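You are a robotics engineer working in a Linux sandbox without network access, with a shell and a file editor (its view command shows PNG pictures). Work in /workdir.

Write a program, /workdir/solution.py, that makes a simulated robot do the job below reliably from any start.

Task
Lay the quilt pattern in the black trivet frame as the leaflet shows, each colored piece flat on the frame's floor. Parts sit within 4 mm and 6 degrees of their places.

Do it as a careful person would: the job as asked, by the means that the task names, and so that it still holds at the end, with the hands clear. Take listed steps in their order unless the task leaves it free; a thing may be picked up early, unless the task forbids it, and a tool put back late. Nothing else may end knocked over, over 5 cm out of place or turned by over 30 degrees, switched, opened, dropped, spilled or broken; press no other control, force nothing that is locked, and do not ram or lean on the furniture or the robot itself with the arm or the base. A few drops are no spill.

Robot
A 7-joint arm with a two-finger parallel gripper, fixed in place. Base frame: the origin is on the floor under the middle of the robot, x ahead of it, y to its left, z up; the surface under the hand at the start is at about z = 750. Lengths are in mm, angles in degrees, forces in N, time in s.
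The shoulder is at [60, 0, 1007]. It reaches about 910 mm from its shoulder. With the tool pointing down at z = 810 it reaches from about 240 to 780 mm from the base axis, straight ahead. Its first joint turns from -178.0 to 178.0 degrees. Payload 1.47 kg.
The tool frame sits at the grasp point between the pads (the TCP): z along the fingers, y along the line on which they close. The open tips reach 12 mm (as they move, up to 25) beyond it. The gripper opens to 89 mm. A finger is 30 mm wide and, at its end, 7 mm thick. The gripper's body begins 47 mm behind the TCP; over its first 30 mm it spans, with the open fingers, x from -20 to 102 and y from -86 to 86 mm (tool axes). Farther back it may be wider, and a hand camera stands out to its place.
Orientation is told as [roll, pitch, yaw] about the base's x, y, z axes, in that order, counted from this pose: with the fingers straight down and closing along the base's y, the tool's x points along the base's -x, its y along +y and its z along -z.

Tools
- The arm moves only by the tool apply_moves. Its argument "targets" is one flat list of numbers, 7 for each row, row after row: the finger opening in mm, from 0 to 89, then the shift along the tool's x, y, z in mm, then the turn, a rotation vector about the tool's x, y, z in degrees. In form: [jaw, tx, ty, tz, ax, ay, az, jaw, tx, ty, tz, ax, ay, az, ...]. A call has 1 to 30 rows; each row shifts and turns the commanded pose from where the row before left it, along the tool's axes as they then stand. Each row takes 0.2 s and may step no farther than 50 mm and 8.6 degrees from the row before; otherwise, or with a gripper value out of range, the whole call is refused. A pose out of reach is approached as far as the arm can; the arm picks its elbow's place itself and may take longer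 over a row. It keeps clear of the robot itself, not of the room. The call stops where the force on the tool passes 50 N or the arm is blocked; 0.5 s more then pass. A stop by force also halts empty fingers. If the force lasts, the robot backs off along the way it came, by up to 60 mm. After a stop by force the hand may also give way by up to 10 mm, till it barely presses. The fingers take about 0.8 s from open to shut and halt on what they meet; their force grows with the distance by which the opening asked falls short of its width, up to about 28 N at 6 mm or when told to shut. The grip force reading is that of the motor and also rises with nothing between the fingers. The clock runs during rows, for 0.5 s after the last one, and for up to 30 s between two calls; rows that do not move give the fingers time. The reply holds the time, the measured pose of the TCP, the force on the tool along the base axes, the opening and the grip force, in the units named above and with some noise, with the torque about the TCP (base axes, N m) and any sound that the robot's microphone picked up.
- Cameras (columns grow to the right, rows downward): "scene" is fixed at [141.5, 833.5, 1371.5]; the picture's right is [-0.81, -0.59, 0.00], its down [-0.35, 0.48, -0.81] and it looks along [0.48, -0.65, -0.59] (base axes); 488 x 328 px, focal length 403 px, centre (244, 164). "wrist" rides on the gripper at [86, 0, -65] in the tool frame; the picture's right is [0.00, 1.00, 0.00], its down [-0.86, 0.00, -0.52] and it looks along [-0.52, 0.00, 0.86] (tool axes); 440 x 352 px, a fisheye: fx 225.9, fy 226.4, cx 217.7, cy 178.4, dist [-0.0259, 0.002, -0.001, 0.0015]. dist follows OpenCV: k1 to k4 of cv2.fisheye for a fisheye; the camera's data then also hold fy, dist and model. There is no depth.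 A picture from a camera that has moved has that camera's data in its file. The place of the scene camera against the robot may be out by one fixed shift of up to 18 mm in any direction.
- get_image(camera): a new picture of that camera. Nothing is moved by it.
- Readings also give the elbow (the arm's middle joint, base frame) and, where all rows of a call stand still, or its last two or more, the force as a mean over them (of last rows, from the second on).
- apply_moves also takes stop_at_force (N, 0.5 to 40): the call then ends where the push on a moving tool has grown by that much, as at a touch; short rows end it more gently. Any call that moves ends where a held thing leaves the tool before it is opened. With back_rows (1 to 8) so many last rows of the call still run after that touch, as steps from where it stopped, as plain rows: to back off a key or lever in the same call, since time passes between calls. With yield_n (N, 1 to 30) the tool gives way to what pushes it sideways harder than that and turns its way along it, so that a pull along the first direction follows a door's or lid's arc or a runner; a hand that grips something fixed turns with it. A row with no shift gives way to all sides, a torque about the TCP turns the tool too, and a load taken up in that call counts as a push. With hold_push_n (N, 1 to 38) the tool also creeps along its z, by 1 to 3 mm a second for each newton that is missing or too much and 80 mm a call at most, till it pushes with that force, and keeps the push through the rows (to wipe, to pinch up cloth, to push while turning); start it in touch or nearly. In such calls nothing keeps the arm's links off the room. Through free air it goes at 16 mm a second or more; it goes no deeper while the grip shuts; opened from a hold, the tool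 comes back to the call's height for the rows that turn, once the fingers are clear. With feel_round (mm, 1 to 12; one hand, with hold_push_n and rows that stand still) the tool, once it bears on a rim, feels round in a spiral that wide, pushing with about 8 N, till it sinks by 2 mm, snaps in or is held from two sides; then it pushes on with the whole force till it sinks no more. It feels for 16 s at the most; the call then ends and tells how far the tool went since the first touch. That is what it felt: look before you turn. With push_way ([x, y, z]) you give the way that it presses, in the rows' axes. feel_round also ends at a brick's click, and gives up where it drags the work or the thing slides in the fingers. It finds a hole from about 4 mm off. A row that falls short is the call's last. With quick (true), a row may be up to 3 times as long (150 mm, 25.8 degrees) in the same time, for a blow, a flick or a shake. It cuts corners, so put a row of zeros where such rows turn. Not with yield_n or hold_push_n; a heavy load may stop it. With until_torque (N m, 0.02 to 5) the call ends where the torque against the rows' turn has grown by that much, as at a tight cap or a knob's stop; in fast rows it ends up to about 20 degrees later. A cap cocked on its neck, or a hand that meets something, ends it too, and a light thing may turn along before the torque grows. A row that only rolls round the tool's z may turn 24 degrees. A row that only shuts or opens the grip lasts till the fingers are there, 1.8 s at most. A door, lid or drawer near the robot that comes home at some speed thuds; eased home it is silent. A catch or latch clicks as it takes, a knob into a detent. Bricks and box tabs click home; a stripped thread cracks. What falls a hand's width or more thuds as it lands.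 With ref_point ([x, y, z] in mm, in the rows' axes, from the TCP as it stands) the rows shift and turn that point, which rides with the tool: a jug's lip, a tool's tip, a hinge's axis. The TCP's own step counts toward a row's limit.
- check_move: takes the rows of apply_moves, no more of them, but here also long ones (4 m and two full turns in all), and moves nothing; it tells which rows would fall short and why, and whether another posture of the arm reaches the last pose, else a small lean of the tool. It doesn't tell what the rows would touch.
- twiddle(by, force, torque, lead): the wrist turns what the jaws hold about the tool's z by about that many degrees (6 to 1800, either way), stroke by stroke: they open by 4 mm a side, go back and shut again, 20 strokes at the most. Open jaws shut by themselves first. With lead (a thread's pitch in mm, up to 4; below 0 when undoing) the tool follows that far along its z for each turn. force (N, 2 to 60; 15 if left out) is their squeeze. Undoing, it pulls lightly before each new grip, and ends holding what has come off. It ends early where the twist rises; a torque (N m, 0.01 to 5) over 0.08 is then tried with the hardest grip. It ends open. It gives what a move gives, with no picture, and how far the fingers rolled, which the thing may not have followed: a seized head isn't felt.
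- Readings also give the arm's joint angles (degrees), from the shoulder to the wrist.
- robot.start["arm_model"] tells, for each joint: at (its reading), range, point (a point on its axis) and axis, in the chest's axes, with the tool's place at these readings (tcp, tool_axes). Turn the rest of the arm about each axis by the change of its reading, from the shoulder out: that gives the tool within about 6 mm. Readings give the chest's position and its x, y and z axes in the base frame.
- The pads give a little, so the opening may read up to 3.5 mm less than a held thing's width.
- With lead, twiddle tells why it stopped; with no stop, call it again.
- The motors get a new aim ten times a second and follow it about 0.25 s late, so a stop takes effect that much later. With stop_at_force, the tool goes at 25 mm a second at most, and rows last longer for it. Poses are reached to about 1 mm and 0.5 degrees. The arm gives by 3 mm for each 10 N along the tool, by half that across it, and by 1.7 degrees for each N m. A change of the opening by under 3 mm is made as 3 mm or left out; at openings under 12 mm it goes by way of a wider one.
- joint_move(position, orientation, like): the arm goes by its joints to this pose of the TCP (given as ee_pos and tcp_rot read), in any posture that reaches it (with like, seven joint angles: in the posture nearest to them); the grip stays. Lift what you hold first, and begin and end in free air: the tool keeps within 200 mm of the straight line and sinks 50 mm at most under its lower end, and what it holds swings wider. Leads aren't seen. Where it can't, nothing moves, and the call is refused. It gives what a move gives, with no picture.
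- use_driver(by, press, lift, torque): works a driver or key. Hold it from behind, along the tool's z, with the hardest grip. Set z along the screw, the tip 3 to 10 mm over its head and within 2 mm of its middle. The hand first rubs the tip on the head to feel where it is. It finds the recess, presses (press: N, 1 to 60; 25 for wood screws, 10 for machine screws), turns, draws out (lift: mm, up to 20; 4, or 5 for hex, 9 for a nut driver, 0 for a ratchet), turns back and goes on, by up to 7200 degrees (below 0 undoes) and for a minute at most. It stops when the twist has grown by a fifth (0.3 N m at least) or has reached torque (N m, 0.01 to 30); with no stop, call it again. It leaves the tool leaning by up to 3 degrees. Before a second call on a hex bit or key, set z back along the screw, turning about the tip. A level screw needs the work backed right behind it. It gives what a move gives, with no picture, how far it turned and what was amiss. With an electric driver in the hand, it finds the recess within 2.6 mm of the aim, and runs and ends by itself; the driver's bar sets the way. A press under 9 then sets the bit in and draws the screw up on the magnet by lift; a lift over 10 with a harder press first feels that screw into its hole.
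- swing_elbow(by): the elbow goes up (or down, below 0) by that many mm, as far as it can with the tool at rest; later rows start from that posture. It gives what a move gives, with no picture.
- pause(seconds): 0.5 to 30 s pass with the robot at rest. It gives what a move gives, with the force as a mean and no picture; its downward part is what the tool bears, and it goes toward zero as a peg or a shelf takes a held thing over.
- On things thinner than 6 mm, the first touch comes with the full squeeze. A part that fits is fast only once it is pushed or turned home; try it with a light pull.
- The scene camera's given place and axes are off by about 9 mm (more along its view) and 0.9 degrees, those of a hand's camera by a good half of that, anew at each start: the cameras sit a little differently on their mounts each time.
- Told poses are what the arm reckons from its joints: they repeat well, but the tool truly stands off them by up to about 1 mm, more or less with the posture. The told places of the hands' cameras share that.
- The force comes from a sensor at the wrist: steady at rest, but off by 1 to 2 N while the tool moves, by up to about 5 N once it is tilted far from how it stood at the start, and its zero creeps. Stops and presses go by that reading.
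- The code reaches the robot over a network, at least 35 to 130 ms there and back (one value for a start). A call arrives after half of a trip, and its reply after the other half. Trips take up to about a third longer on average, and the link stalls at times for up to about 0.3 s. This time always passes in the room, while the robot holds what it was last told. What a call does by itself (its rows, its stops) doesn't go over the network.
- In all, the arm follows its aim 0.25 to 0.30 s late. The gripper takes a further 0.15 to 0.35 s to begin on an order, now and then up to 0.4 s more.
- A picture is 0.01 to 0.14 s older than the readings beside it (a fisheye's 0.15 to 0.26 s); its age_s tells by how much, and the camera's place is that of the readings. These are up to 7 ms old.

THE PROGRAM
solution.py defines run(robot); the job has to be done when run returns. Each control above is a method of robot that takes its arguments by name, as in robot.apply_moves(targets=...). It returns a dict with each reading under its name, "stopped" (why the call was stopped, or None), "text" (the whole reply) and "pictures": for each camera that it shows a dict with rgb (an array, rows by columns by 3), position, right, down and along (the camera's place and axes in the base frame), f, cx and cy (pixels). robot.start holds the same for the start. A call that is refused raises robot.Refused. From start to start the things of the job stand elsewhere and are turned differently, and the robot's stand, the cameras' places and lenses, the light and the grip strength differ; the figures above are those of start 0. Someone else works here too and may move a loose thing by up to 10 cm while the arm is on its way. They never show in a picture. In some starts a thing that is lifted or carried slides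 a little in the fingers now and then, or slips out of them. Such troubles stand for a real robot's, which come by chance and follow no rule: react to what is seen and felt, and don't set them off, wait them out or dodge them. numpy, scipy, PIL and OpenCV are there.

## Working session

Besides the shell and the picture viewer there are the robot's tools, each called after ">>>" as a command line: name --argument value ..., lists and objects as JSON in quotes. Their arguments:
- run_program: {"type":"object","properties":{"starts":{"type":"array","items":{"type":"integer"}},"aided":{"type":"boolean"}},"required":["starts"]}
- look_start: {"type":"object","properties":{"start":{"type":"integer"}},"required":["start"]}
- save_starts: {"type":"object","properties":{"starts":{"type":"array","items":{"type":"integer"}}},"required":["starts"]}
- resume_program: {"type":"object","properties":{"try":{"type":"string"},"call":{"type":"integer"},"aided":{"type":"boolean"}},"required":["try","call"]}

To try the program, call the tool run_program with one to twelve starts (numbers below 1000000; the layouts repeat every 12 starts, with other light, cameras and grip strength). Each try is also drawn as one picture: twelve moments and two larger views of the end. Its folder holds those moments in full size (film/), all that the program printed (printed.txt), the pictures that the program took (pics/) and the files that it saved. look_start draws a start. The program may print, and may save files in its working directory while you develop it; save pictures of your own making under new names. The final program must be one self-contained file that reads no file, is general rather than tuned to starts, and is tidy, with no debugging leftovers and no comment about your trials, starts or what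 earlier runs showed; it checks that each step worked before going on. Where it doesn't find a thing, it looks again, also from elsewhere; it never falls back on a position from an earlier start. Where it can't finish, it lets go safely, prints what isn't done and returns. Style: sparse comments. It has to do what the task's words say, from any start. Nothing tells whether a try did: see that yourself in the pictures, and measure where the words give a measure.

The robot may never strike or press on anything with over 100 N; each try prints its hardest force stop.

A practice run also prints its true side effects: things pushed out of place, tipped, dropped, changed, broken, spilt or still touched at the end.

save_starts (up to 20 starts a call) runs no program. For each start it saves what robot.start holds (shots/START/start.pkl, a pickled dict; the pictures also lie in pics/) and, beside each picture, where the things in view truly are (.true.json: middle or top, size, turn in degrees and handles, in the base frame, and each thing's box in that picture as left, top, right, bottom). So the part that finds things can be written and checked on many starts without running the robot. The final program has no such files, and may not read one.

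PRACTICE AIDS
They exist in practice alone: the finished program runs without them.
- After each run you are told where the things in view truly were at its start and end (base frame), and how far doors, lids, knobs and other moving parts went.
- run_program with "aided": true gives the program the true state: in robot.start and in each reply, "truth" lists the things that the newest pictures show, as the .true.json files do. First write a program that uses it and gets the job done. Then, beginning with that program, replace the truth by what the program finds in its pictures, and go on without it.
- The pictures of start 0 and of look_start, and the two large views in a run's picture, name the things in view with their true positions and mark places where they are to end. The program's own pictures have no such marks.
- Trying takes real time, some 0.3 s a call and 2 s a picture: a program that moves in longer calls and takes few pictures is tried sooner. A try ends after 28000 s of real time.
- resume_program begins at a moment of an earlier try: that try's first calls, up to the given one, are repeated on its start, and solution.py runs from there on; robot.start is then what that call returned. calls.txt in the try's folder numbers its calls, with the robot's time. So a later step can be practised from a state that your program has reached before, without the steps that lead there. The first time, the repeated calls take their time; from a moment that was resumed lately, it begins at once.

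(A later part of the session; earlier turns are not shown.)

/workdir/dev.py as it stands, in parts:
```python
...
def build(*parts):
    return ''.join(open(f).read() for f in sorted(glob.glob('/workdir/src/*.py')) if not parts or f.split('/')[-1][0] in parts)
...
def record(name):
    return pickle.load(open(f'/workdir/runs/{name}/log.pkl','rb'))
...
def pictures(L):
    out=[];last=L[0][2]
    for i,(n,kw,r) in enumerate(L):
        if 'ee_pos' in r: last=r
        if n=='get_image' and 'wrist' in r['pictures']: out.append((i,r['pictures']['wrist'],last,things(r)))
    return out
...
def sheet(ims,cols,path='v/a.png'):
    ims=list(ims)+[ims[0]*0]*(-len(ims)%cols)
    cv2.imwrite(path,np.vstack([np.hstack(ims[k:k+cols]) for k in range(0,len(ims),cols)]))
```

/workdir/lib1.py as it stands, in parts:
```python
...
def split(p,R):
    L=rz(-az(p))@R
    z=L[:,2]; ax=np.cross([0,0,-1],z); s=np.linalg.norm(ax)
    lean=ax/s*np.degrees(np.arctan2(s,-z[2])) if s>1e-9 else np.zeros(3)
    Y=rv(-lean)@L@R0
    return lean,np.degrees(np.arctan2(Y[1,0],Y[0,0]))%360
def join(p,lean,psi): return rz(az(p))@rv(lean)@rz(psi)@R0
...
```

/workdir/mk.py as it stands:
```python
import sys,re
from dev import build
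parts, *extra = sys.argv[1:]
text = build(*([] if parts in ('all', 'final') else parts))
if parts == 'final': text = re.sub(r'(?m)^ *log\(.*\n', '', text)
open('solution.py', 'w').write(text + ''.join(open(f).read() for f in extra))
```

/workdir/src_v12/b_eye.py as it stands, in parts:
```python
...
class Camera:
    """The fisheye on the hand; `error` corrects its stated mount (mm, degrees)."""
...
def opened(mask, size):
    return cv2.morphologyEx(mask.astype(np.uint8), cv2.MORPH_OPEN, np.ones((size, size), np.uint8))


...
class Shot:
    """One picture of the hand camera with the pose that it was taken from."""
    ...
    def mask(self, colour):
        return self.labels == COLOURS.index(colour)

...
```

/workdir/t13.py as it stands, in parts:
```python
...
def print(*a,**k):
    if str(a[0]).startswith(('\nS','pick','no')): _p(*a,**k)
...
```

View /workdir/runs/053_start141/film.png

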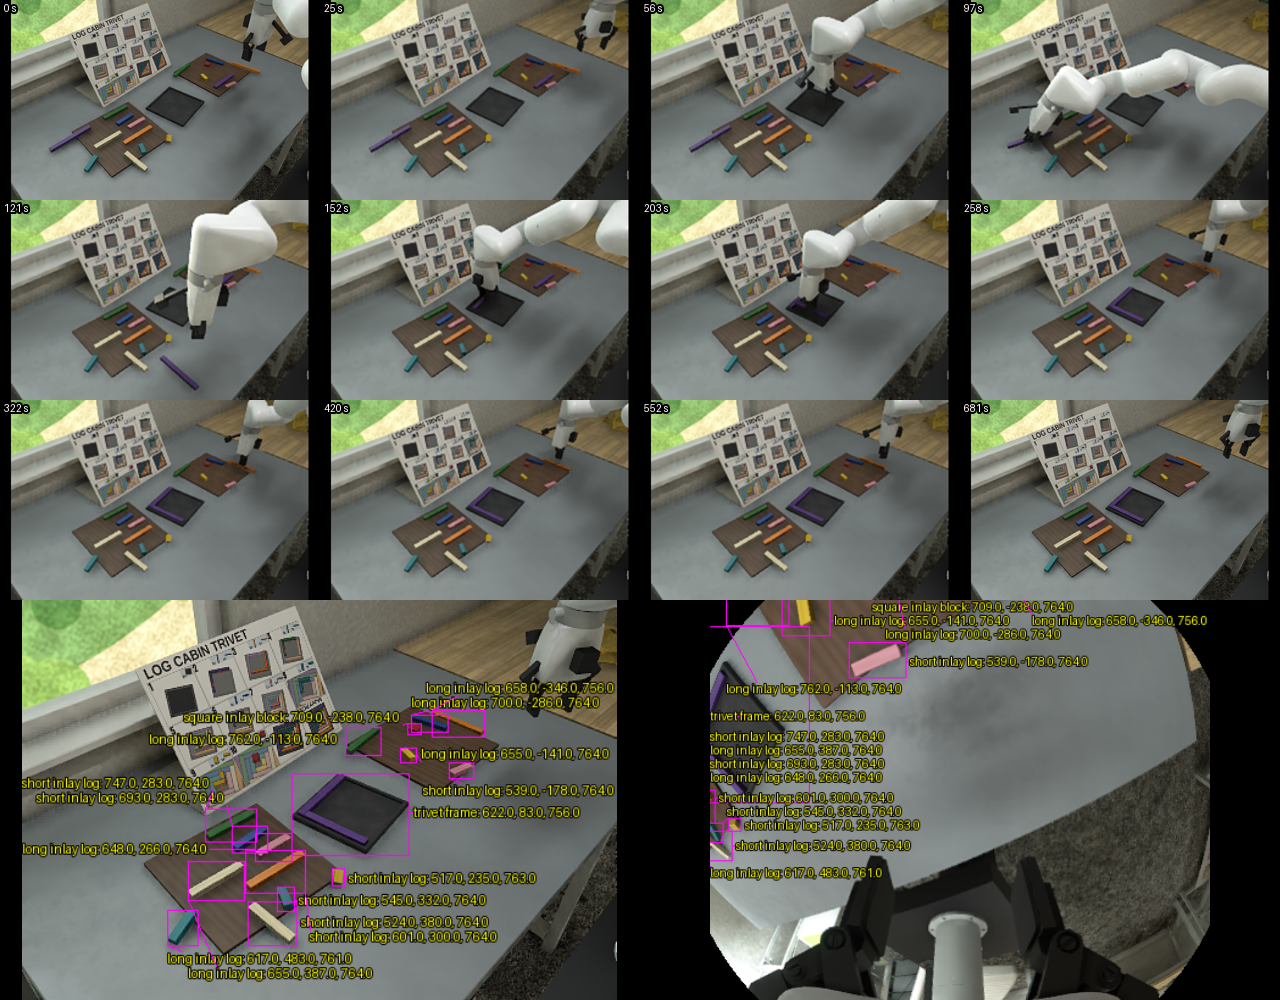

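```bash
cd /workdir && awk '$2>225 && $2<420' runs/053_start141/calls.txt | awk '{printf "%s:%s:%s ", $1,$2,substr($4,1,3)} END{print ""}'; ls runs/053_start141/pics | sed -n 1,240p | grep png | tr '\n' ' '; cat mont.py; cat dev.py | head -60
```

```text
157:225.6:app 158:227.7:app 159:228.7:app 160:229.6:app 161:230.6:app 162:231.7:app 163:232.7:app 164:234.6:app 165:234.6:get 166:236.1:app 167:236.2:get 168:239.4:app 169:239.5:get 170:241.0:app 171:241.1:get 172:243.7:app 173:243.8:get 174:245.3:app 175:245.3:get 176:257.8:app 177:259.7:app 178:260.5:app 179:261.4:app 180:263.1:app 181:264.0:app 182:264.9:app 183:266.5:app 184:267.6:app 185:268.6:app 186:270.1:app 187:270.2:get 188:271.7:app 189:271.8:get 190:274.5:app 191:274.6:get 192:276.1:app 193:276.2:get 194:288.6:app 195:290.5:app 196:292.6:app 197:293.5:app 198:294.3:app 199:295.8:app 200:296.8:app 201:297.9:app 202:299.4:app 203:299.4:get 204:300.9:app 205:301.0:get 206:303.8:app 207:303.8:get 208:305.3:app 209:305.4:get 210:316.8:app 211:318.6:app 212:320.4:app 213:321.3:app 214:322.1:app 215:323.8:app 216:324.9:app 217:325.9:app 218:327.4:app 219:327.4:get 220:328.9:app 221:329.0:get 222:331.8:app 223:331.8:get 224:333.3:app 225:333.4:get 226:344.1:app 227:346.0:app 228:347.1:app 229:347.9:app 230:349.7:app 231:350.5:app 232:351.4:app 233:352.9:app 234:353.9:app 235:355.0:app 236:356.4:app 237:356.5:get 238:358.0:app 239:358.1:get 240:367.9:app 241:369.7:app 242:371.6:app 243:372.4:app 244:373.3:app 245:374.9:app 246:376.0:app 247:377.0:app 248:379.1:app 249:379.1:get 250:380.6:app 251:380.7:get 252:383.4:app 253:383.5:get 254:385.0:app 255:385.1:get 256:393.4:app 257:395.2:app 258:396.1:app 259:398.3:app 260:399.2:app 261:400.0:app 262:400.9:app 263:402.5:app 264:403.6:app 265:404.6:app 266:406.1:app 267:406.3:get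 268:407.8:app 269:407.8:get 270:410.5:app 271:410.6:get 272:412.1:app 273:412.1:get 
000_scene.png 000_wrist.png 004_wrist.png 006_wrist.png 008_wrist.png 011_wrist.png 013_wrist.png 015_wrist.png 018_wrist.png 020_wrist.png 022_wrist.png 025_wrist.png 027_wrist.png 030_wrist.png 032_wrist.png 035_wrist.png 037_wrist.png 040_wrist.png 043_wrist.png 045_wrist.png 048_wrist.png 050_wrist.png 053_wrist.png 056_wrist.png 058_wrist.png 060_wrist.png 087_wrist.png 089_wrist.png 091_wrist.png 104_wrist.png 106_wrist.png 140_wrist.png 142_wrist.png 145_wrist.png 147_wrist.png 149_wrist.png 161_wrist.png 163_wrist.png 193_wrist.png 195_wrist.png 197_wrist.png 200_wrist.png 202_wrist.png 204_wrist.png 217_wrist.png 220_wrist.png 222_wrist.png 224_wrist.png 235_wrist.png 237_wrist.png 239_wrist.png 242_wrist.png 253_wrist.png 255_wrist.png 257_wrist.png 259_wrist.png 272_wrist.png 274_wrist.png 285_wrist.png 287_wrist.png 289_wrist.png 291_wrist.png 304_wrist.png 306_wrist.png 308_wrist.png 310_wrist.png 322_wrist.png 324_wrist.png 326_wrist.png 328_wrist.png 339_wrist.png 341_wrist.png 343_wrist.png 345_wrist.png 347_wrist.png 350_wrist.png 360_wrist.png 362_wrist.png 365_wrist.png 367_wrist.png 369_wrist.png 371_wrist.png 373_wrist.png 375_wrist.png 377_wrist.png 379_wrist.png 381_wrist.png 383_wrist.png 386_wrist.png 388_wrist.png 402_wrist.png 404_wrist.png 407_wrist.png 409_wrist.png 421_wrist.png 423_wrist.png 425_wrist.png 427_wrist.png 440_wrist.png 442_wrist.png 444_wrist.png 446_wrist.png 459_wrist.png 461_wrist.png 463_wrist.png 465_wrist.png 467_wrist.png 469_wrist.png 471_wrist.png 473_wrist.png 475_wrist.png 477_wrist.png 479_wrist.png 481_wrist.png 484_wrist.png 486_wrist.png import sys, cv2, numpy as np
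def mont(files, out, cols, scale=1):
    ims=[cv2.imread(f) for f in files]
    ims=[cv2.resize(i,None,fx=scale,fy=scale,interpolation=cv2.INTER_CUBIC) for i in ims]
    h=max(i.shape[0] for i in ims); w=max(i.shape[1] for i in ims)
    rows=(len(ims)+cols-1)//cols
    M=np.zeros((rows*h,cols*w,3),np.uint8)
    for k,i in enumerate(ims):
        M[k//cols*h:k//cols*h+i.shape[0],k%cols*w:k%cols*w+i.shape[1]]=i
    cv2.imwrite(out,M)
if __name__=='__main__':
    mont(sys.argv[4:],sys.argv[1],int(sys.argv[2]),float(sys.argv[3]))
import pickle,glob,numpy as np,cv2
np.set_printoptions(precision=2,suppress=True,linewidth=200)
def build(*parts):
    return ''.join(open(f).read() for f in sorted(glob.glob('/workdir/src/*.py')) if not parts or f.split('/')[-1][0] in parts)
def load(s,run='006'):
    L=pickle.load(open(f'/workdir/runs/{run}_start{s}/log.pkl','rb'))
    out=[];last=None;truth=None
    for t,r in L:
        if t=='truth': truth=r; continue
        if 'ee_pos' in r: last=r
        elif 'pictures' in r and 'wrist' in r['pictures']: out.append((t,r['pictures']['wrist'],last,r.get('truth')))
    return out,truth
def record(name):
    return pickle.load(open(f'/workdir/runs/{name}/log.pkl','rb'))
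def things(r):
    t=r.get('truth') or []
    return t['things'] if isinstance(t,dict) else t
def pictures(L):
    out=[];last=L[0][2]
    for i,(n,kw,r) in enumerate(L):
        if 'ee_pos' in r: last=r
        if n=='get_image' and 'wrist' in r['pictures']: out.append((i,r['pictures']['wrist'],last,things(r)))
    return out
def overlay(shot,boxes,centre,size=60,zoom=5,marks=(),gamma=.8):
    u=np.clip(shot.project(np.array(centre,float)).round().astype(int)-size,0,shot.camera.size-2*size)
    im=(np.clip(shot.rgb[u[1]:u[1]+2*size,u[0]:u[0]+2*size,::-1]/255,0,1)**gamma*255).astype(np.uint8)
    im=cv2.resize(im,None,fx=zoom,fy=zoom,interpolation=cv2.INTER_CUBIC)
    px=lambda uv:np.round(((uv-u+.5)*zoom-.5)*16).astype(np.int32)
    for b in boxes:
        C=b.world(np.array([[x,y,z] for x in (-1,1) for y in (-1,1) for z in (-1,1)])*b.half);e=b.local(shot.eye)
        for i in range(8):
            for k,bit in enumerate((4,2,1)):
                if not i&bit:
                    sg=[1 if i&q else -1 for q in (4,2,1)]
                    if any(sg[a]*e[a]>b.half[a] for a in range(3) if a!=k):
                        cv2.polylines(im,[px(shot.project(np.linspace(C[i],C[i|bit],12)))],False,(255,255,255),1,cv2.LINE_AA,4)
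    for m in marks:
        for uv,w in zip(m.uv,m.weight): cv2.circle(im,tuple(px(uv)),32,(0,255,0) if w>.5 else (0,0,255),-1,cv2.LINE_AA,4)
    return im
def sheet(ims,cols,path='v/a.png'):
    ims=list(ims)+[ims[0]*0]*(-len(ims)%cols)
    cv2.imwrite(path,np.vstack([np.hstack(ims[k:k+cols]) for k in range(0,len(ims),cols)]))
```

```bash
cd /workdir; python3 mk.py all rec.py; cat rec.py replay.py; python3 mont.py v/a.png 3 1 runs/053_start141/pics/{195,197,200,202,204,220,222,224,237}_wrist.png
```

```text
import pickle as _pk, zlib as _z
class _Rec:
    def __init__(s, robot):
        s.r, s.start, s.Refused, s.log = robot, robot.start, robot.Refused, [('start', {}, dict(robot.start))]
    def __getattr__(s, name):
        def call(**kw):
            out = getattr(s.r, name)(**kw)
            s.log.append((name, kw, dict(out)))
            return out
        return call
    def save(s):
        _pk.dump(s.log, open('log.pkl', 'wb'))
_run = run
_lines = []
def log(*a, end='\n'):
    _lines.append(' '.join(map(str, a)) + end)
def run(robot):
    r = _Rec(robot)
    try:
        _run(r)
    finally:
        r.save()
        open('debug.txt', 'w').write(''.join(_lines))
from dev import *
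import sys
class Done(Exception): pass
class Fake:
    class Refused(Exception): pass
    def __init__(s,L): s.L=L;s.k=0;s.start=L[0][2];s.last=s.start
    def __getattr__(s,name):
        def call(**kw):
            if s.k+1>=len(s.L): raise Done
            if name=='get_image':
                while s.L[s.k+1][0]!='get_image':
                    s.k+=1
                    if s.k+1>=len(s.L): raise Done
                s.k+=1;return s.L[s.k][2]
            if s.L[s.k+1][0]!='get_image': s.k+=1;s.last=s.L[s.k][2]
            return s.last
        return call
if __name__=='__main__':
    exec(build()); log=print
    try: run(Fake(record(sys.argv[1])))
    except Done: print('end of log')
```

>>> run_program --starts '[141]'

```text
start 141: the program ran to its end; ended at 688 s after 513 calls; force stops 0; side effects: none; picture: runs/054_start141/film.png
truly, at the start (base frame, mm): trivet frame middle [622.0, 83.0, 756.0], turned -170.0 degrees; square inlay block middle [708.0, -238.0, 764.0], turned -164.0 degrees; short inlay log middle [517.0, 235.0, 763.0], turned -53.0 degrees; long inlay log middle [655.0, -142.0, 764.0], turned -19.0 degrees; short inlay log middle [545.0, 332.0, 764.0], turned -25.0 degrees; long inlay log middle [617.0, 483.0, 761.0], turned 109.0 degrees; short inlay log middle [539.0, -178.0, 764.0], turned -103.0 degrees; long inlay log middle [648.0, 266.0, 764.0], turned -94.0 degrees; short inlay log middle [693.0, 283.0, 764.0], turned 91.0 degrees; long inlay log middle [699.0, -286.0, 764.0], turned 12.0 degrees; short inlay log middle [524.0, 380.0, 764.0], turned 6.0 degrees; long inlay log middle [655.0, 387.0, 764.0], turned -94.0 degrees; short inlay log middle [747.0, 283.0, 764.0], turned -94.0 degrees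; long inlay log middle [761.0, -114.0, 764.0], turned 97.0 degrees; short inlay log middle [601.0, 300.0, 764.0], turned -94.0 degrees; long inlay log middle [567.0, -349.0, 762.0], turned -166.0 degrees
truly, at the end (base frame, mm): trivet frame middle [622.0, 83.0, 756.0], turned -170.0 degrees; square inlay block middle [709.0, -238.0, 764.0], turned -164.0 degrees; short inlay log middle [517.0, 235.0, 763.0], turned -53.0 degrees; long inlay log middle [655.0, -141.0, 764.0], turned -19.0 degrees; short inlay log middle [545.0, 332.0, 764.0], turned -25.0 degrees; long inlay log middle [617.0, 483.0, 761.0], turned 109.0 degrees; short inlay log middle [539.0, -178.0, 764.0], turned -103.0 degrees; long inlay log middle [648.0, 266.0, 764.0], turned -94.0 degrees; short inlay log middle [693.0, 283.0, 764.0], turned 91.0 degrees; long inlay log middle [699.0, -286.0, 764.0], turned 12.0 degrees; short inlay log middle [524.0, 380.0, 764.0], turned 6.0 degrees; long inlay log middle [655.0, 387.0, 764.0], turned -94.0 degrees; short inlay log middle [747.0, 283.0, 764.0], turned -94.0 degrees; long inlay log middle [762.0, -113.0, 764.0], turned 97.0 degrees; short inlay log middle [601.0, 300.0, 764.0], turned -94.0 degrees; long inlay log middle [556.0, 64.0, 762.0], turned 100.0 degrees
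Not laid: orange 120 mm piece, green 120 mm piece, green 104 mm piece, cream 104 mm piece, cream 88 mm piece, blue 88 mm piece, blue 72 mm piece, pink 72 mm piece, pink 56 mm piece, teal 56 mm piece, teal 40 mm piece, yellow 40 mm piece, yellow 24 mm piece, red 24 mm piece
```

View /workdir/v/a.png

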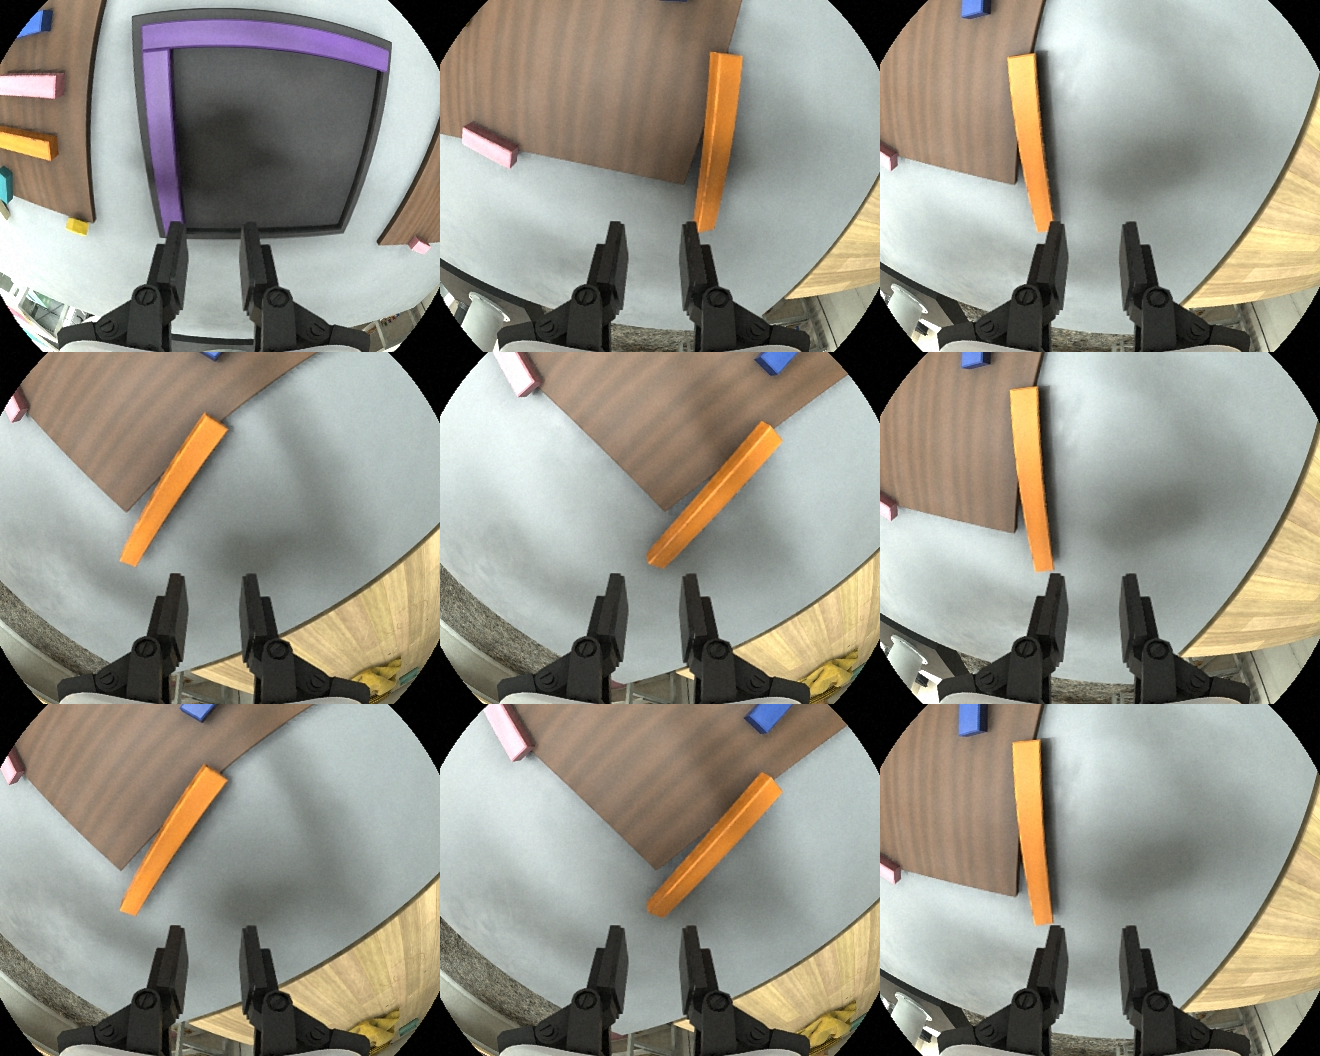

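```bash
cd /workdir && cp final_v12.py solution.py; cut -c1-190 runs/054_start141/debug.txt | grep -n -i -E 'orange|SHOVE|press|calib' | head -120
```

```text
1:calibrated 0.8983050847457628 [ 5.7   2.9   1.36  0.11 -0.05 -0.17] [622.   82.9 750. ] -79.9 own 0.90 0.3
4:   see orange 136 mm piece 1.85 (array([ 566.8, -349. ,  761.8]), 14, 8) [1.85]
5:   see orange 120 mm piece 1.31 (array([ 574.1, -347.1,  762.5]), 14, 8) [1.31]
36:  press [-0.3 -0.4 -0.2] [-1.3  0.1  4.1] way [3.9 0.7 0. ] -> [-0.7 -0.4 -0.1] [-1.6 -0.1  4.3]
48:   see orange 120 mm piece 1.05 None []
58:  press [ 0.4  0.3 -0.2] [-1.6 -0.1  4.3] way [-0.7  3.9 -0. ] -> [ 0.8 -2.  -0.2] [-0.8 -2.2  4.1]
60:   see orange 136 mm piece 1.48 (array([ 565.8, -349.2,  762.7]), 14, 21) [1.48, 1.46]
61:   see orange 120 mm piece 1.26 (array([ 573.5, -347.3,  763.2]), 14, 21) [1.26]
65:SHOVE orange 136 mm piece
66:  press [ 0.6 -0.6 -0.1] [ 0.1 -0.5  2.8] way [11.7  2.9  0. ] -> [-1.9 -3.2  0.1] [-3.2 -1.2  5. ]
67:   see orange 136 mm piece 1.68 (array([ 575.1, -349.3,  761.5]), 12, 13) [1.68, 0.97]
68:   see orange 120 mm piece 1.36 (array([ 582.8, -347.6,  762.1]), 12, 13) [1.36, 1.11]
72:SHOVE orange 136 mm piece
73:  press [-0.4 -0.2  1.4] [-1.8  1.1  4.4] way [11.7  2.5  0. ] -> [-1.2 -1.7  1.6] [-2.7 -1.   3.8]
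74:   see orange 136 mm piece 1.50 (array([ 584.1, -348.9,  761.6]), 11, 15) [1.5, 1.05]
75:   see orange 120 mm piece 1.16 (array([ 577.9, -350.1,  761.6]), 11, 14) [1.16, 1.14]
79:SHOVE orange 136 mm piece
80:  press [0.6 0.3 1. ] [ 0.1 -0.3  3. ] way [-11.8  -2.3   0. ] -> [-0.3 -0.  -0.2] [-0.3  0.6  2.9]
81:   see orange 136 mm piece 1.05 None [1.02, 0.43, -4.1]
82:   see orange 120 mm piece 1.05 None [-4.59]
86:  frame 0.96 [0.5 0.3] -0.03   see orange 136 mm piece 1.57 (array([ 582.4, -363. ,  758. ]), 10, 90) [1.57, -0.8]
87:   see orange 120 mm piece 1.27 (array([ 574.5, -364.5,  758. ]), 10, 90) [1.27]
92:   see orange 136 mm piece 1.73 (array([ 581.8, -363.3,  758. ]), 10, 90) [1.73, 1.73]
93:   see orange 120 mm piece 1.18 (array([ 574.1, -364.7,  758. ]), 10, 90) [1.18, 1.18]
97:pick orange 136 mm piece true False True lean [ 0.  0. -0.] 225 jaw 27 fill 1.00 0.00
100:   see orange 136 mm piece 1.06 (array([ 358.7, -102.8,  756.3]), 162, 0) [0.51, 1.06, 0.72]
104:   see orange 136 mm piece 1.05 None [-0.17]
108:  frame 0.94 [-0.6  0.1] 0.03   see orange 136 mm piece 1.05 None [-0.8]
109:   see orange 120 mm piece 1.05 None [-0.8]
114:  frame 0.93 [-0.1  0.1] -0.02   see orange 136 mm piece 1.05 None [-0.8]
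115:   see orange 120 mm piece 1.05 None []
120:  frame 0.94 [-0.3 -1. ] -0.38   see orange 136 mm piece 1.05 None [-0.8]
121:   see orange 120 mm piece 1.05 None []
126:  frame 0.94 [0.4 0.6] 0.36   see orange 136 mm piece 1.33 (array([ 419.6, -122.8,  756.3]), 162, 0) [0.36, 1.33, -0.8]
127:   see orange 120 mm piece 1.05 None []
132:   see orange 136 mm piece 1.13 (array([ 418.9, -122.9,  756.3]), 162, 0) [1.13, 0.61, 1.13]
133:   see orange 120 mm piece 1.05 None []
137:pick orange 136 mm piece true True True lean [ 0. -0.  0.] 181 jaw 30 fill 0.86 0.00
143:  press [ 0.2 -0.4 -0.2] [-1.9  0.1  4.7] way [-3.9 -0.7 -0. ] -> [ 1.  -0.1 -0.2] [0.  0.  3.9]
144:  frame 0.92 [-0.2 -0.2] -0.03  laid orange 136 mm piece True score 1.55 along 0.0 across 0.3 twist 0.0 open 0.3 top -0.3 t 536.9
145:  frame 0.93 [0.4 0.5] -0.02   see orange 120 mm piece 1.05 None [-0.38]
150:  frame 0.92 [ 0.1 -0.6] -0.02   see orange 120 mm piece 1.05 None [-0.4]
155:  frame 0.92 [-0.2  0. ] 0.04   see orange 120 mm piece 1.05 None [-0.44]
160:  frame 0.95 [-0.2  0.4] -0.01   see orange 120 mm piece 1.05 None [-0.79]
165:  frame 0.96 [ 0.1 -0.1] 0.01   see orange 120 mm piece 1.05 None [-0.77]
170:  frame 0.93 [-0.  -0.2] 0.01   see orange 120 mm piece 1.05 None [-0.79]
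```

```bash
cd /workdir && cat > t42.py <<'EOF'
from dev import *
import sys
exec(build())
L=record(sys.argv[1]); cam=Camera(L[0][2]); P=pictures(L)
shots=[Shot(cam,p,r) for i,p,r,t in P]
LUT=np.array([[160,0,160],[0,128,255],[0,170,0],[200,240,255],[255,60,0],[200,150,255],[200,200,0],[0,255,255],[0,0,255],[30,60,90],[128,128,128],[0,0,0]],np.uint8)
ims=[]
for k in map(int,sys.argv[2:]):
    s=shots[k]; ims+= [s.rgb[...,::-1].astype(np.uint8),LUT[s.labels]]
sheet(ims,4)
print(len(shots), np.median(cam.whites,0))
for k in map(int,sys.argv[2:]):
    s=shots[k]
    for c in ('orange','yellow'):
        m=opened(s.mask(c),3)>0
        if m.sum()>30: print(k,c,m.sum(),np.percentile(s.rgb[m],[10,50,90],axis=0).round().tolist())
EOF
python3 t42.py 054_start141 1 3 6 8 38 39
```

```text
175 [ -0.05  -0.01 203.51]
1 orange 1554 [[134.0, 91.0, 39.0], [216.0, 142.0, 68.0], [255.0, 174.0, 94.0]]
1 yellow 853 [[88.0, 71.0, 36.0], [196.0, 166.0, 66.0], [255.0, 206.0, 101.0]]
3 orange 856 [[138.0, 94.0, 55.0], [242.0, 156.0, 89.0], [255.0, 189.0, 115.0]]
3 yellow 1228 [[155.0, 130.0, 51.0], [252.0, 216.0, 102.0], [255.0, 247.0, 136.0]]
6 orange 176 [[162.0, 115.0, 60.0], [218.0, 142.0, 72.0], [241.0, 176.0, 100.0]]
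6 yellow 1847 [[151.0, 126.0, 50.0], [254.0, 218.0, 117.0], [255.0, 231.0, 130.0]]
8 orange 1236 [[125.0, 82.0, 36.0], [221.0, 138.0, 63.0], [255.0, 182.0, 89.0]]
8 yellow 772 [[135.0, 115.0, 62.0], [255.0, 252.0, 109.0], [255.0, 255.0, 120.0]]
38 orange 6597 [[209.0, 141.0, 70.0], [254.0, 168.0, 77.0], [255.0, 178.0, 86.0]]
38 yellow 172 [[71.0, 56.0, 12.0], [106.0, 86.0, 40.0], [255.0, 252.0, 114.0]]
39 orange 1489 [[106.0, 68.0, 22.0], [149.0, 91.0, 44.0], [255.0, 190.0, 99.0]]
39 yellow 1152 [[191.0, 167.0, 52.0], [254.0, 203.0, 96.0], [255.0, 219.0, 109.0]]
```

View /workdir/v/a.png

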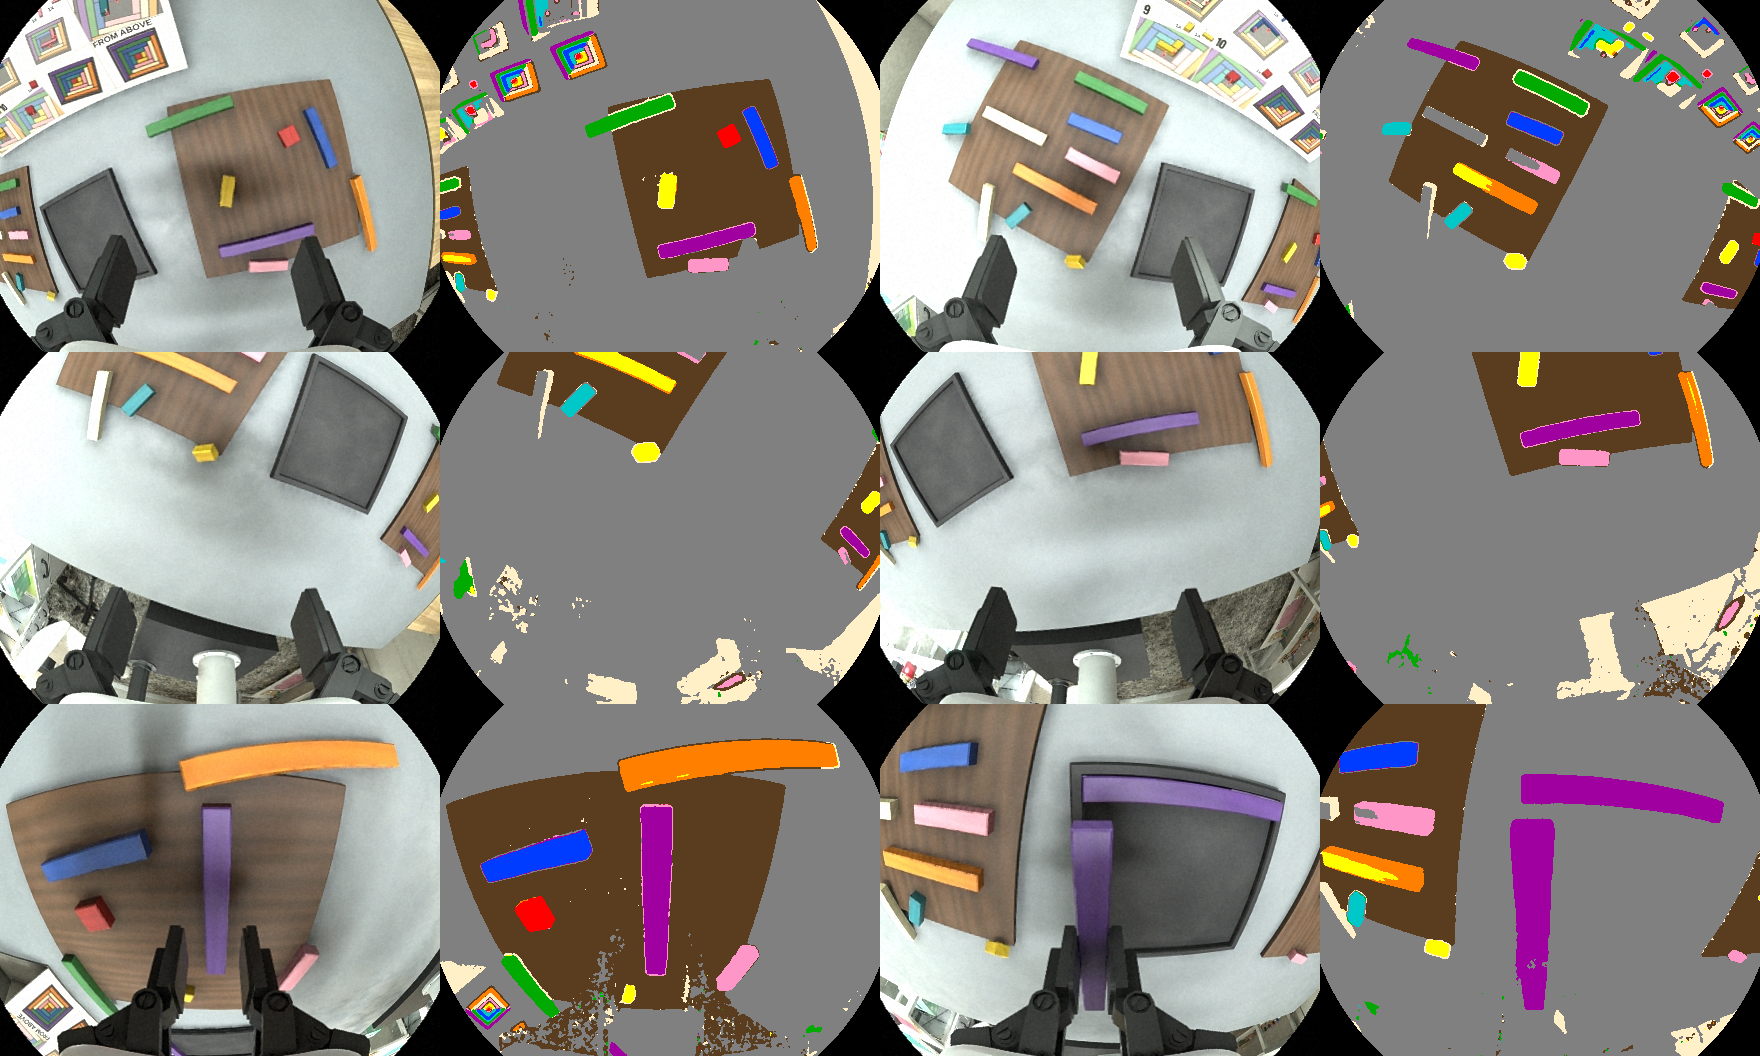

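```bash
cd /workdir; ls runs/053_start141/pics | head -8; cat runs/053_start141/pics/004_wrist.json 2>/dev/null | head -c 600; echo; cat > t43.py <<'EOF'
import glob,re,cv2,numpy as np
seen={}
for d in sorted(glob.glob('runs/0*_start*')):
    n=int(d[5:8]); s=int(d.split('start')[1])
    f=sorted(glob.glob(d+'/pics/*_wrist.png'))
    if n>=23 and len(f)>100: seen[s]=(d,f)
rows=[]
for s,(d,f) in seen.items():
    sh=[];lv=[]
    for p in f[6:11]+f[22:200:6]:
        im=cv2.imread(p)[:300,40:400]
        sh.append(np.mean(im.max(2)>=252)); lv.append(np.percentile(im[...,1],70))
    rows.append((np.mean(sh[:5]),np.mean(sh[5:]),np.median(lv),s,d))
for r in sorted(rows,reverse=True)[:16]: print('%.3f %.3f %.0f'%r[:3],*r[3:])
print(len(rows),np.percentile([r[2] for r in rows],[0,10,50,90,100]))
EOF
python3 t43.py
```

```text
000_scene.json
000_scene.png
000_wrist.json
000_wrist.png
004_wrist.json
004_wrist.png
006_wrist.json
006_wrist.png
{"position": [609.0, -318.6, 1051.2], "right": [-0.5061, -0.8625, -0.003], "down": [-0.8611, 0.5052, 0.0566], "along": [-0.0473, 0.0312, -0.9984], "f": 225.9, "cx": 217.7, "cy": 178.4, "fy": 226.4, "dist": [-0.0259, 0.002, -0.001, 0.0015], "model": "fisheye", "age_s": 0.236}
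0.043 0.049 202 141 runs/054_start141
0.033 0.015 140 9 runs/023_start9
0.013 0.005 124 140 runs/053_start140
0.008 0.003 108 44 runs/032_start44
0.004 0.005 139 122 runs/041_start122
0.003 0.000 138 126 runs/052_start126
0.002 0.001 109 107 runs/033_start107
0.002 0.006 126 30 runs/032_start30
0.002 0.000 134 61 runs/032_start61
0.002 0.000 106 129 runs/051_start129
0.002 0.000 128 144 runs/053_start144
0.002 0.000 104 101 runs/033_start101
0.002 0.001 127 31 runs/026_start31
0.002 0.000 125 23 runs/024_start23
0.002 0.000 122 138 runs/053_start138
0.001 0.000 85 123 runs/041_start123
86 [ 85.   96.5 109.  131.  202. ]
```

```bash
cd /workdir && cat t28.py; ls shots | wc -l; ls shots | head -100 | tr '\n' ' '; ls runs | grep -E '^031' | tr '\n' ' '; cat x9.py; nproc; df -h . | tail -1
```

```text
from dev import *
import sys,re,multiprocessing as mp
cv2.setNumThreads(1)
exec(build()); log=lambda *a,**k:None
def key(p):
    k=pattern_index[str(p)]
    return ('square inlay block',24) if k==16 else (('long' if k%2==0 else 'short')+' inlay log',round(2*p.half[0]))
pattern_index={str(p):k for k,p in enumerate(pattern())}
class R: pass
def setup(run):
    L=record(run); P=pictures(L); T=open(f'runs/{run}/debug.txt').read()
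    r=R(); r.start=L[0][2]; job=Job(r); cam=job.arm.camera
    shots=[Shot(cam,pic,rd) for i,pic,rd,_ in P]
    m=re.findall(r'calibrated \S+ \[([^\]]*)\] \[([^\]]*)\] (\S+)',T)[-1]
    cam.error=np.array(m[0].split(),float); job.frame=frame_at(np.array(m[1].split(),float),float(m[2]))
    truth=eval(re.search(r'TRUTH (.*)',T)[1])
    return job,shots,truth,P
def test(run):
    job,shots,truth,P=setup(run); out=[]
    job.leaflet=find_leaflet(shots[:10]); f=spot_frame(shots[:10],TABLE_MIDDLE,(280,480),job.leaflet)
    job.take_stock(shots[:10])
    out.append(f'{run} frame err {norm(f.c-job.frame.c):.0f} boards {[(b.half[:2]*2).round().tolist() for b in job.boards]}')
    tr={p:truth.get(key(p)) or {'centre':p.box.c if p.box else np.zeros(3)} for p in job.pieces}
    out.append('  sweep: '+', '.join(f'{str(p)[:-9]} {p.score:.2f} '+(f'{norm(p.box.c-tr[p]["centre"]):.0f}' if p.box else 'None') for p in job.pieces if p.box is None or p.score<1.45 or norm(p.box.c-tr[p]['centre'])>4))
    order=sorted(job.pieces[2:],key=lambda p:azimuth(np.array(tr[p]['centre']))); close=shots[-30:]; bad=[]; scores=[]
    base={p:p.box for p in job.pieces}
    for k,p in enumerate(order):
        for q in job.pieces: q.box=base[q]
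        job.refresh(close[2*k:2*k+2],np.array(tr[p]['centre'][:2],float),(190,190),p); scores.append(p.score)
        if p.box is None or p.score<1.55 or norm(p.box.c-tr[p]['centre'])>2.5: bad.append(f'{str(p)[:-9]} {p.score:.2f} '+(f'{norm(p.box.c-tr[p]["centre"]):.0f}' if p.box else 'None')+f' #{len(shots)-30+2*k}')
    out.append('  close: mean %.3f '%np.mean(scores)+', '.join(bad))
    return '\n'.join(out)
if __name__=='__main__':
    with mp.Pool(2) as pool:
        for o in pool.map(test,sorted(d[5:] for d in glob.glob('runs/031_start*'))): print(o)
84
0 1 10 11 12 13 14 15 16 17 18 19 2 20 21 22 23 3 36 37 38 39 4 40 41 42 43 44 45 46 47 48 49 5 50 51 52 53 54 55 56 57 58 59 6 60 61 62 63 64 65 66 67 68 69 7 70 71 72 73 74 75 76 77 78 79 8 80 81 82 83 84 85 86 87 88 89 9 90 91 92 93 94 95 031_start30 031_start42 031_start44 031_start57 031_start61 031_start64 031_start77 031_start79 031_start83 

def run(robot):
    job = Job(robot)
    job.study()
    seen = {}
    for name, kw, r in robot.log:
        t = r.get('truth') or []
        for th in (t['things'] if isinstance(t, dict) else t):
            if 'inlay' in th['name']:
                seen[th['name'], round(max(th['size']))] = th
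    log('TRUTH', seen)
    for th in sorted(seen.values(), key=lambda th: azimuth(np.array(th['centre']))):
        job.tidy_posture()
        job.look_at(np.array(th['centre'], float), th['yaw'])
    job.withdraw()
2
/dev/vda        252G   13G   69G  16% /
```

>>> save_starts --starts '[141,1000,1001,1002,1003,1004,1005,1006,1007,1008,1009,1010,1011,1012,1013,1014,1015,1016,1017,1018]'

```text
shots/141: start.pkl, pics/000_scene.true.json, pics/000_wrist.true.json
shots/1000: start.pkl, pics/000_scene.true.json, pics/000_wrist.true.json
shots/1001: start.pkl, pics/000_scene.true.json, pics/000_wrist.true.json
shots/1002: start.pkl, pics/000_scene.true.json, pics/000_wrist.true.json
shots/1003: start.pkl, pics/000_scene.true.json, pics/000_wrist.true.json
shots/1004: start.pkl, pics/000_scene.true.json, pics/000_wrist.true.json
shots/1005: start.pkl, pics/000_scene.true.json, pics/000_wrist.true.json
shots/1006: start.pkl, pics/000_scene.true.json, pics/000_wrist.true.json
shots/1007: start.pkl, pics/000_scene.true.json, pics/000_wrist.true.json
shots/1008: start.pkl, pics/000_scene.true.json, pics/000_wrist.true.json
shots/1009: start.pkl, pics/000_scene.true.json, pics/000_wrist.true.json
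shots/1010: start.pkl, pics/000_scene.true.json, pics/000_wrist.true.json
shots/1011: start.pkl, pics/000_scene.true.json, pics/000_wrist.true.json
shots/1012: start.pkl, pics/000_scene.true.json, pics/000_wrist.true.json
shots/1013: start.pkl, pics/000_scene.true.json, pics/000_wrist.true.json
shots/1014: start.pkl, pics/000_scene.true.json, pics/000_wrist.true.json
shots/1015: start.pkl, pics/000_scene.true.json, pics/000_wrist.true.json
shots/1016: start.pkl, pics/000_scene.true.json, pics/000_wrist.true.json
shots/1017: start.pkl, pics/000_scene.true.json, pics/000_wrist.true.json
shots/1018: start.pkl, pics/000_scene.true.json, pics/000_wrist.true.json
```

```bash
cd /workdir && cat > t44.py <<'EOF'
import glob,cv2,numpy as np,sys
rows=[]
for d in glob.glob('shots/*'):
    im=cv2.imread(glob.glob(d+'/pics/*wrist.png')[0])[:150,90:350].astype(float)
    sc=cv2.imread(glob.glob(d+'/pics/*scene.png')[0])[150:300,120:360].astype(float)
    rows.append((np.percentile(im[...,1],65),np.mean(im.max(2)>=252),np.percentile(sc[...,1],65),int(d[6:])))
rows.sort(reverse=True)
print(len(rows)); print('; '.join('%d: %.0f %.2f sc %.0f'%(r[3],*r[:3]) for r in rows[:14])); print('; '.join('%d: %.0f %.2f sc %.0f'%(r[3],*r[:3]) for r in rows[-8:]))
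EOF
python3 t44.py
```

```text
104
1004: 216 0.18 sc 138; 83: 214 0.00 sc 101; 141: 209 0.00 sc 128; 36: 200 0.00 sc 94; 94: 194 0.00 sc 122; 9: 189 0.03 sc 121; 16: 178 0.00 sc 148; 5: 174 0.00 sc 130; 18: 171 0.00 sc 119; 72: 168 0.00 sc 133; 92: 167 0.00 sc 126; 80: 167 0.00 sc 108; 41: 166 0.00 sc 124; 93: 163 0.00 sc 125
45: 109 0.00 sc 93; 1012: 109 0.00 sc 89; 0: 108 0.00 sc 110; 69: 106 0.00 sc 148; 1001: 99 0.00 sc 113; 68: 99 0.00 sc 113; 1000: 97 0.10 sc 126; 63: 85 0.00 sc 125
```

```bash
cd /workdir; cmp solution.py final_v12.py && echo same; python3 mont.py v/a.png 4 0.8 shots/{1004,83,141,36,94,9,1000,63}/pics/000_wrist.png
```

```text
same
```

View /workdir/v/a.png

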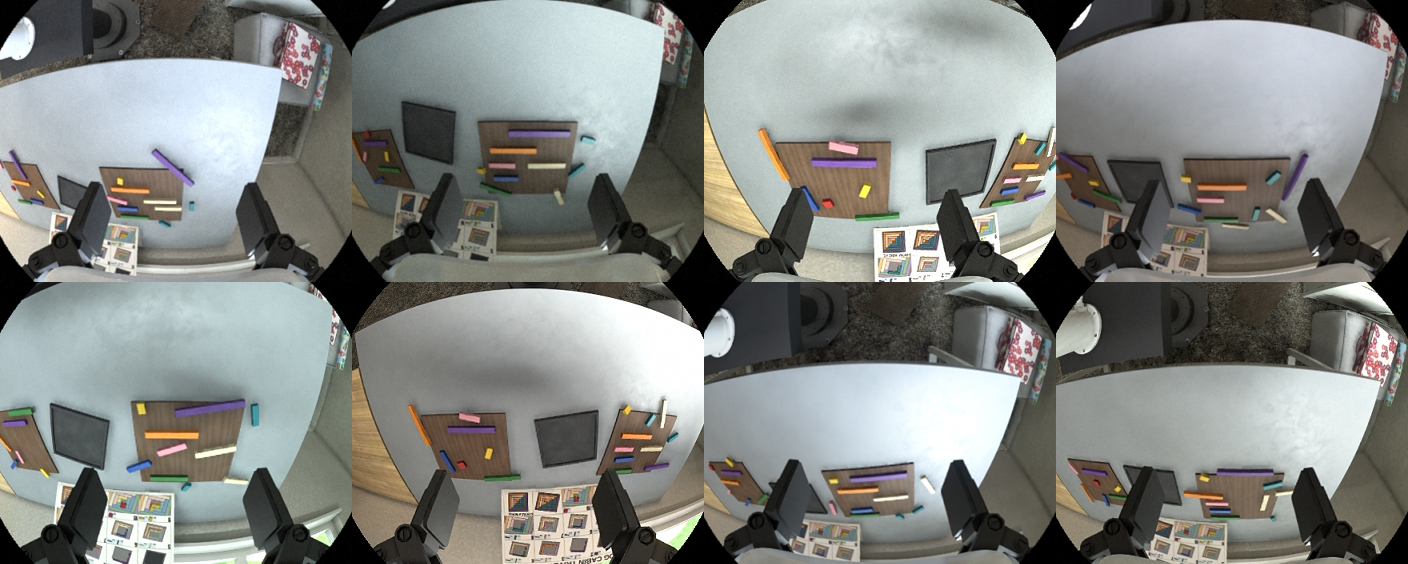

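>>> save_starts --starts '[1019,1020,1021,1022,1023,1024,1025,1026,1027,1028,1029,1030,1031,1032,1033,1034,1035,1036,1037,1038]'

```text
shots/1019: start.pkl, pics/000_scene.true.json, pics/000_wrist.true.json
shots/1020: start.pkl, pics/000_scene.true.json, pics/000_wrist.true.json
shots/1021: start.pkl, pics/000_scene.true.json, pics/000_wrist.true.json
shots/1022: start.pkl, pics/000_scene.true.json, pics/000_wrist.true.json
shots/1023: start.pkl, pics/000_scene.true.json, pics/000_wrist.true.json
shots/1024: start.pkl, pics/000_scene.true.json, pics/000_wrist.true.json
shots/1025: start.pkl, pics/000_scene.true.json, pics/000_wrist.true.json
shots/1026: start.pkl, pics/000_scene.true.json, pics/000_wrist.true.json
shots/1027: start.pkl, pics/000_scene.true.json, pics/000_wrist.true.json
shots/1028: start.pkl, pics/000_scene.true.json, pics/000_wrist.true.json
shots/1029: start.pkl, pics/000_scene.true.json, pics/000_wrist.true.json
shots/1030: start.pkl, pics/000_scene.true.json, pics/000_wrist.true.json
shots/1031: start.pkl, pics/000_scene.true.json, pics/000_wrist.true.json
shots/1032: start.pkl, pics/000_scene.true.json, pics/000_wrist.true.json
shots/1033: start.pkl, pics/000_scene.true.json, pics/000_wrist.true.json
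shots/1034: start.pkl, pics/000_scene.true.json, pics/000_wrist.true.json
shots/1035: start.pkl, pics/000_scene.true.json, pics/000_wrist.true.json
shots/1036: start.pkl, pics/000_scene.true.json, pics/000_wrist.true.json
shots/1037: start.pkl, pics/000_scene.true.json, pics/000_wrist.true.json
shots/1038: start.pkl, pics/000_scene.true.json, pics/000_wrist.true.json
```

>>> save_starts --starts '[1039,1040,1041,1042,1043,1044,1045,1046,1047,1048,1049,1050,1051,1052,1053,1054,1055,1056,1057,1058]'

```text
shots/1039: start.pkl, pics/000_scene.true.json, pics/000_wrist.true.json
shots/1040: start.pkl, pics/000_scene.true.json, pics/000_wrist.true.json
shots/1041: start.pkl, pics/000_scene.true.json, pics/000_wrist.true.json
shots/1042: start.pkl, pics/000_scene.true.json, pics/000_wrist.true.json
shots/1043: start.pkl, pics/000_scene.true.json, pics/000_wrist.true.json
shots/1044: start.pkl, pics/000_scene.true.json, pics/000_wrist.true.json
shots/1045: start.pkl, pics/000_scene.true.json, pics/000_wrist.true.json
shots/1046: start.pkl, pics/000_scene.true.json, pics/000_wrist.true.json
shots/1047: start.pkl, pics/000_scene.true.json, pics/000_wrist.true.json
shots/1048: start.pkl, pics/000_scene.true.json, pics/000_wrist.true.json
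shots/1049: start.pkl, pics/000_scene.true.json, pics/000_wrist.true.json
shots/1050: start.pkl, pics/000_scene.true.json, pics/000_wrist.true.json
shots/1051: start.pkl, pics/000_scene.true.json, pics/000_wrist.true.json
shots/1052: start.pkl, pics/000_scene.true.json, pics/000_wrist.true.json
shots/1053: start.pkl, pics/000_scene.true.json, pics/000_wrist.true.json
shots/1054: start.pkl, pics/000_scene.true.json, pics/000_wrist.true.json
shots/1055: start.pkl, pics/000_scene.true.json, pics/000_wrist.true.json
shots/1056: start.pkl, pics/000_scene.true.json, pics/000_wrist.true.json
shots/1057: start.pkl, pics/000_scene.true.json, pics/000_wrist.true.json
shots/1058: start.pkl, pics/000_scene.true.json, pics/000_wrist.true.json
```

>>> save_starts --starts '[1059,1060,1061,1062,1063,1064,1065,1066,1067,1068,1069,1070,1071,1072,1073,1074,1075,1076,1077,1078]'

```text
shots/1059: start.pkl, pics/000_scene.true.json, pics/000_wrist.true.json
shots/1060: start.pkl, pics/000_scene.true.json, pics/000_wrist.true.json
shots/1061: start.pkl, pics/000_scene.true.json, pics/000_wrist.true.json
shots/1062: start.pkl, pics/000_scene.true.json, pics/000_wrist.true.json
shots/1063: start.pkl, pics/000_scene.true.json, pics/000_wrist.true.json
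shots/1064: start.pkl, pics/000_scene.true.json, pics/000_wrist.true.json
shots/1065: start.pkl, pics/000_scene.true.json, pics/000_wrist.true.json
shots/1066: start.pkl, pics/000_scene.true.json, pics/000_wrist.true.json
shots/1067: start.pkl, pics/000_scene.true.json, pics/000_wrist.true.json
shots/1068: start.pkl, pics/000_scene.true.json, pics/000_wrist.true.json
shots/1069: start.pkl, pics/000_scene.true.json, pics/000_wrist.true.json
shots/1070: start.pkl, pics/000_scene.true.json, pics/000_wrist.true.json
shots/1071: start.pkl, pics/000_scene.true.json, pics/000_wrist.true.json
shots/1072: start.pkl, pics/000_scene.true.json, pics/000_wrist.true.json
shots/1073: start.pkl, pics/000_scene.true.json, pics/000_wrist.true.json
shots/1074: start.pkl, pics/000_scene.true.json, pics/000_wrist.true.json
shots/1075: start.pkl, pics/000_scene.true.json, pics/000_wrist.true.json
shots/1076: start.pkl, pics/000_scene.true.json, pics/000_wrist.true.json
shots/1077: start.pkl, pics/000_scene.true.json, pics/000_wrist.true.json
shots/1078: start.pkl, pics/000_scene.true.json, pics/000_wrist.true.json
```

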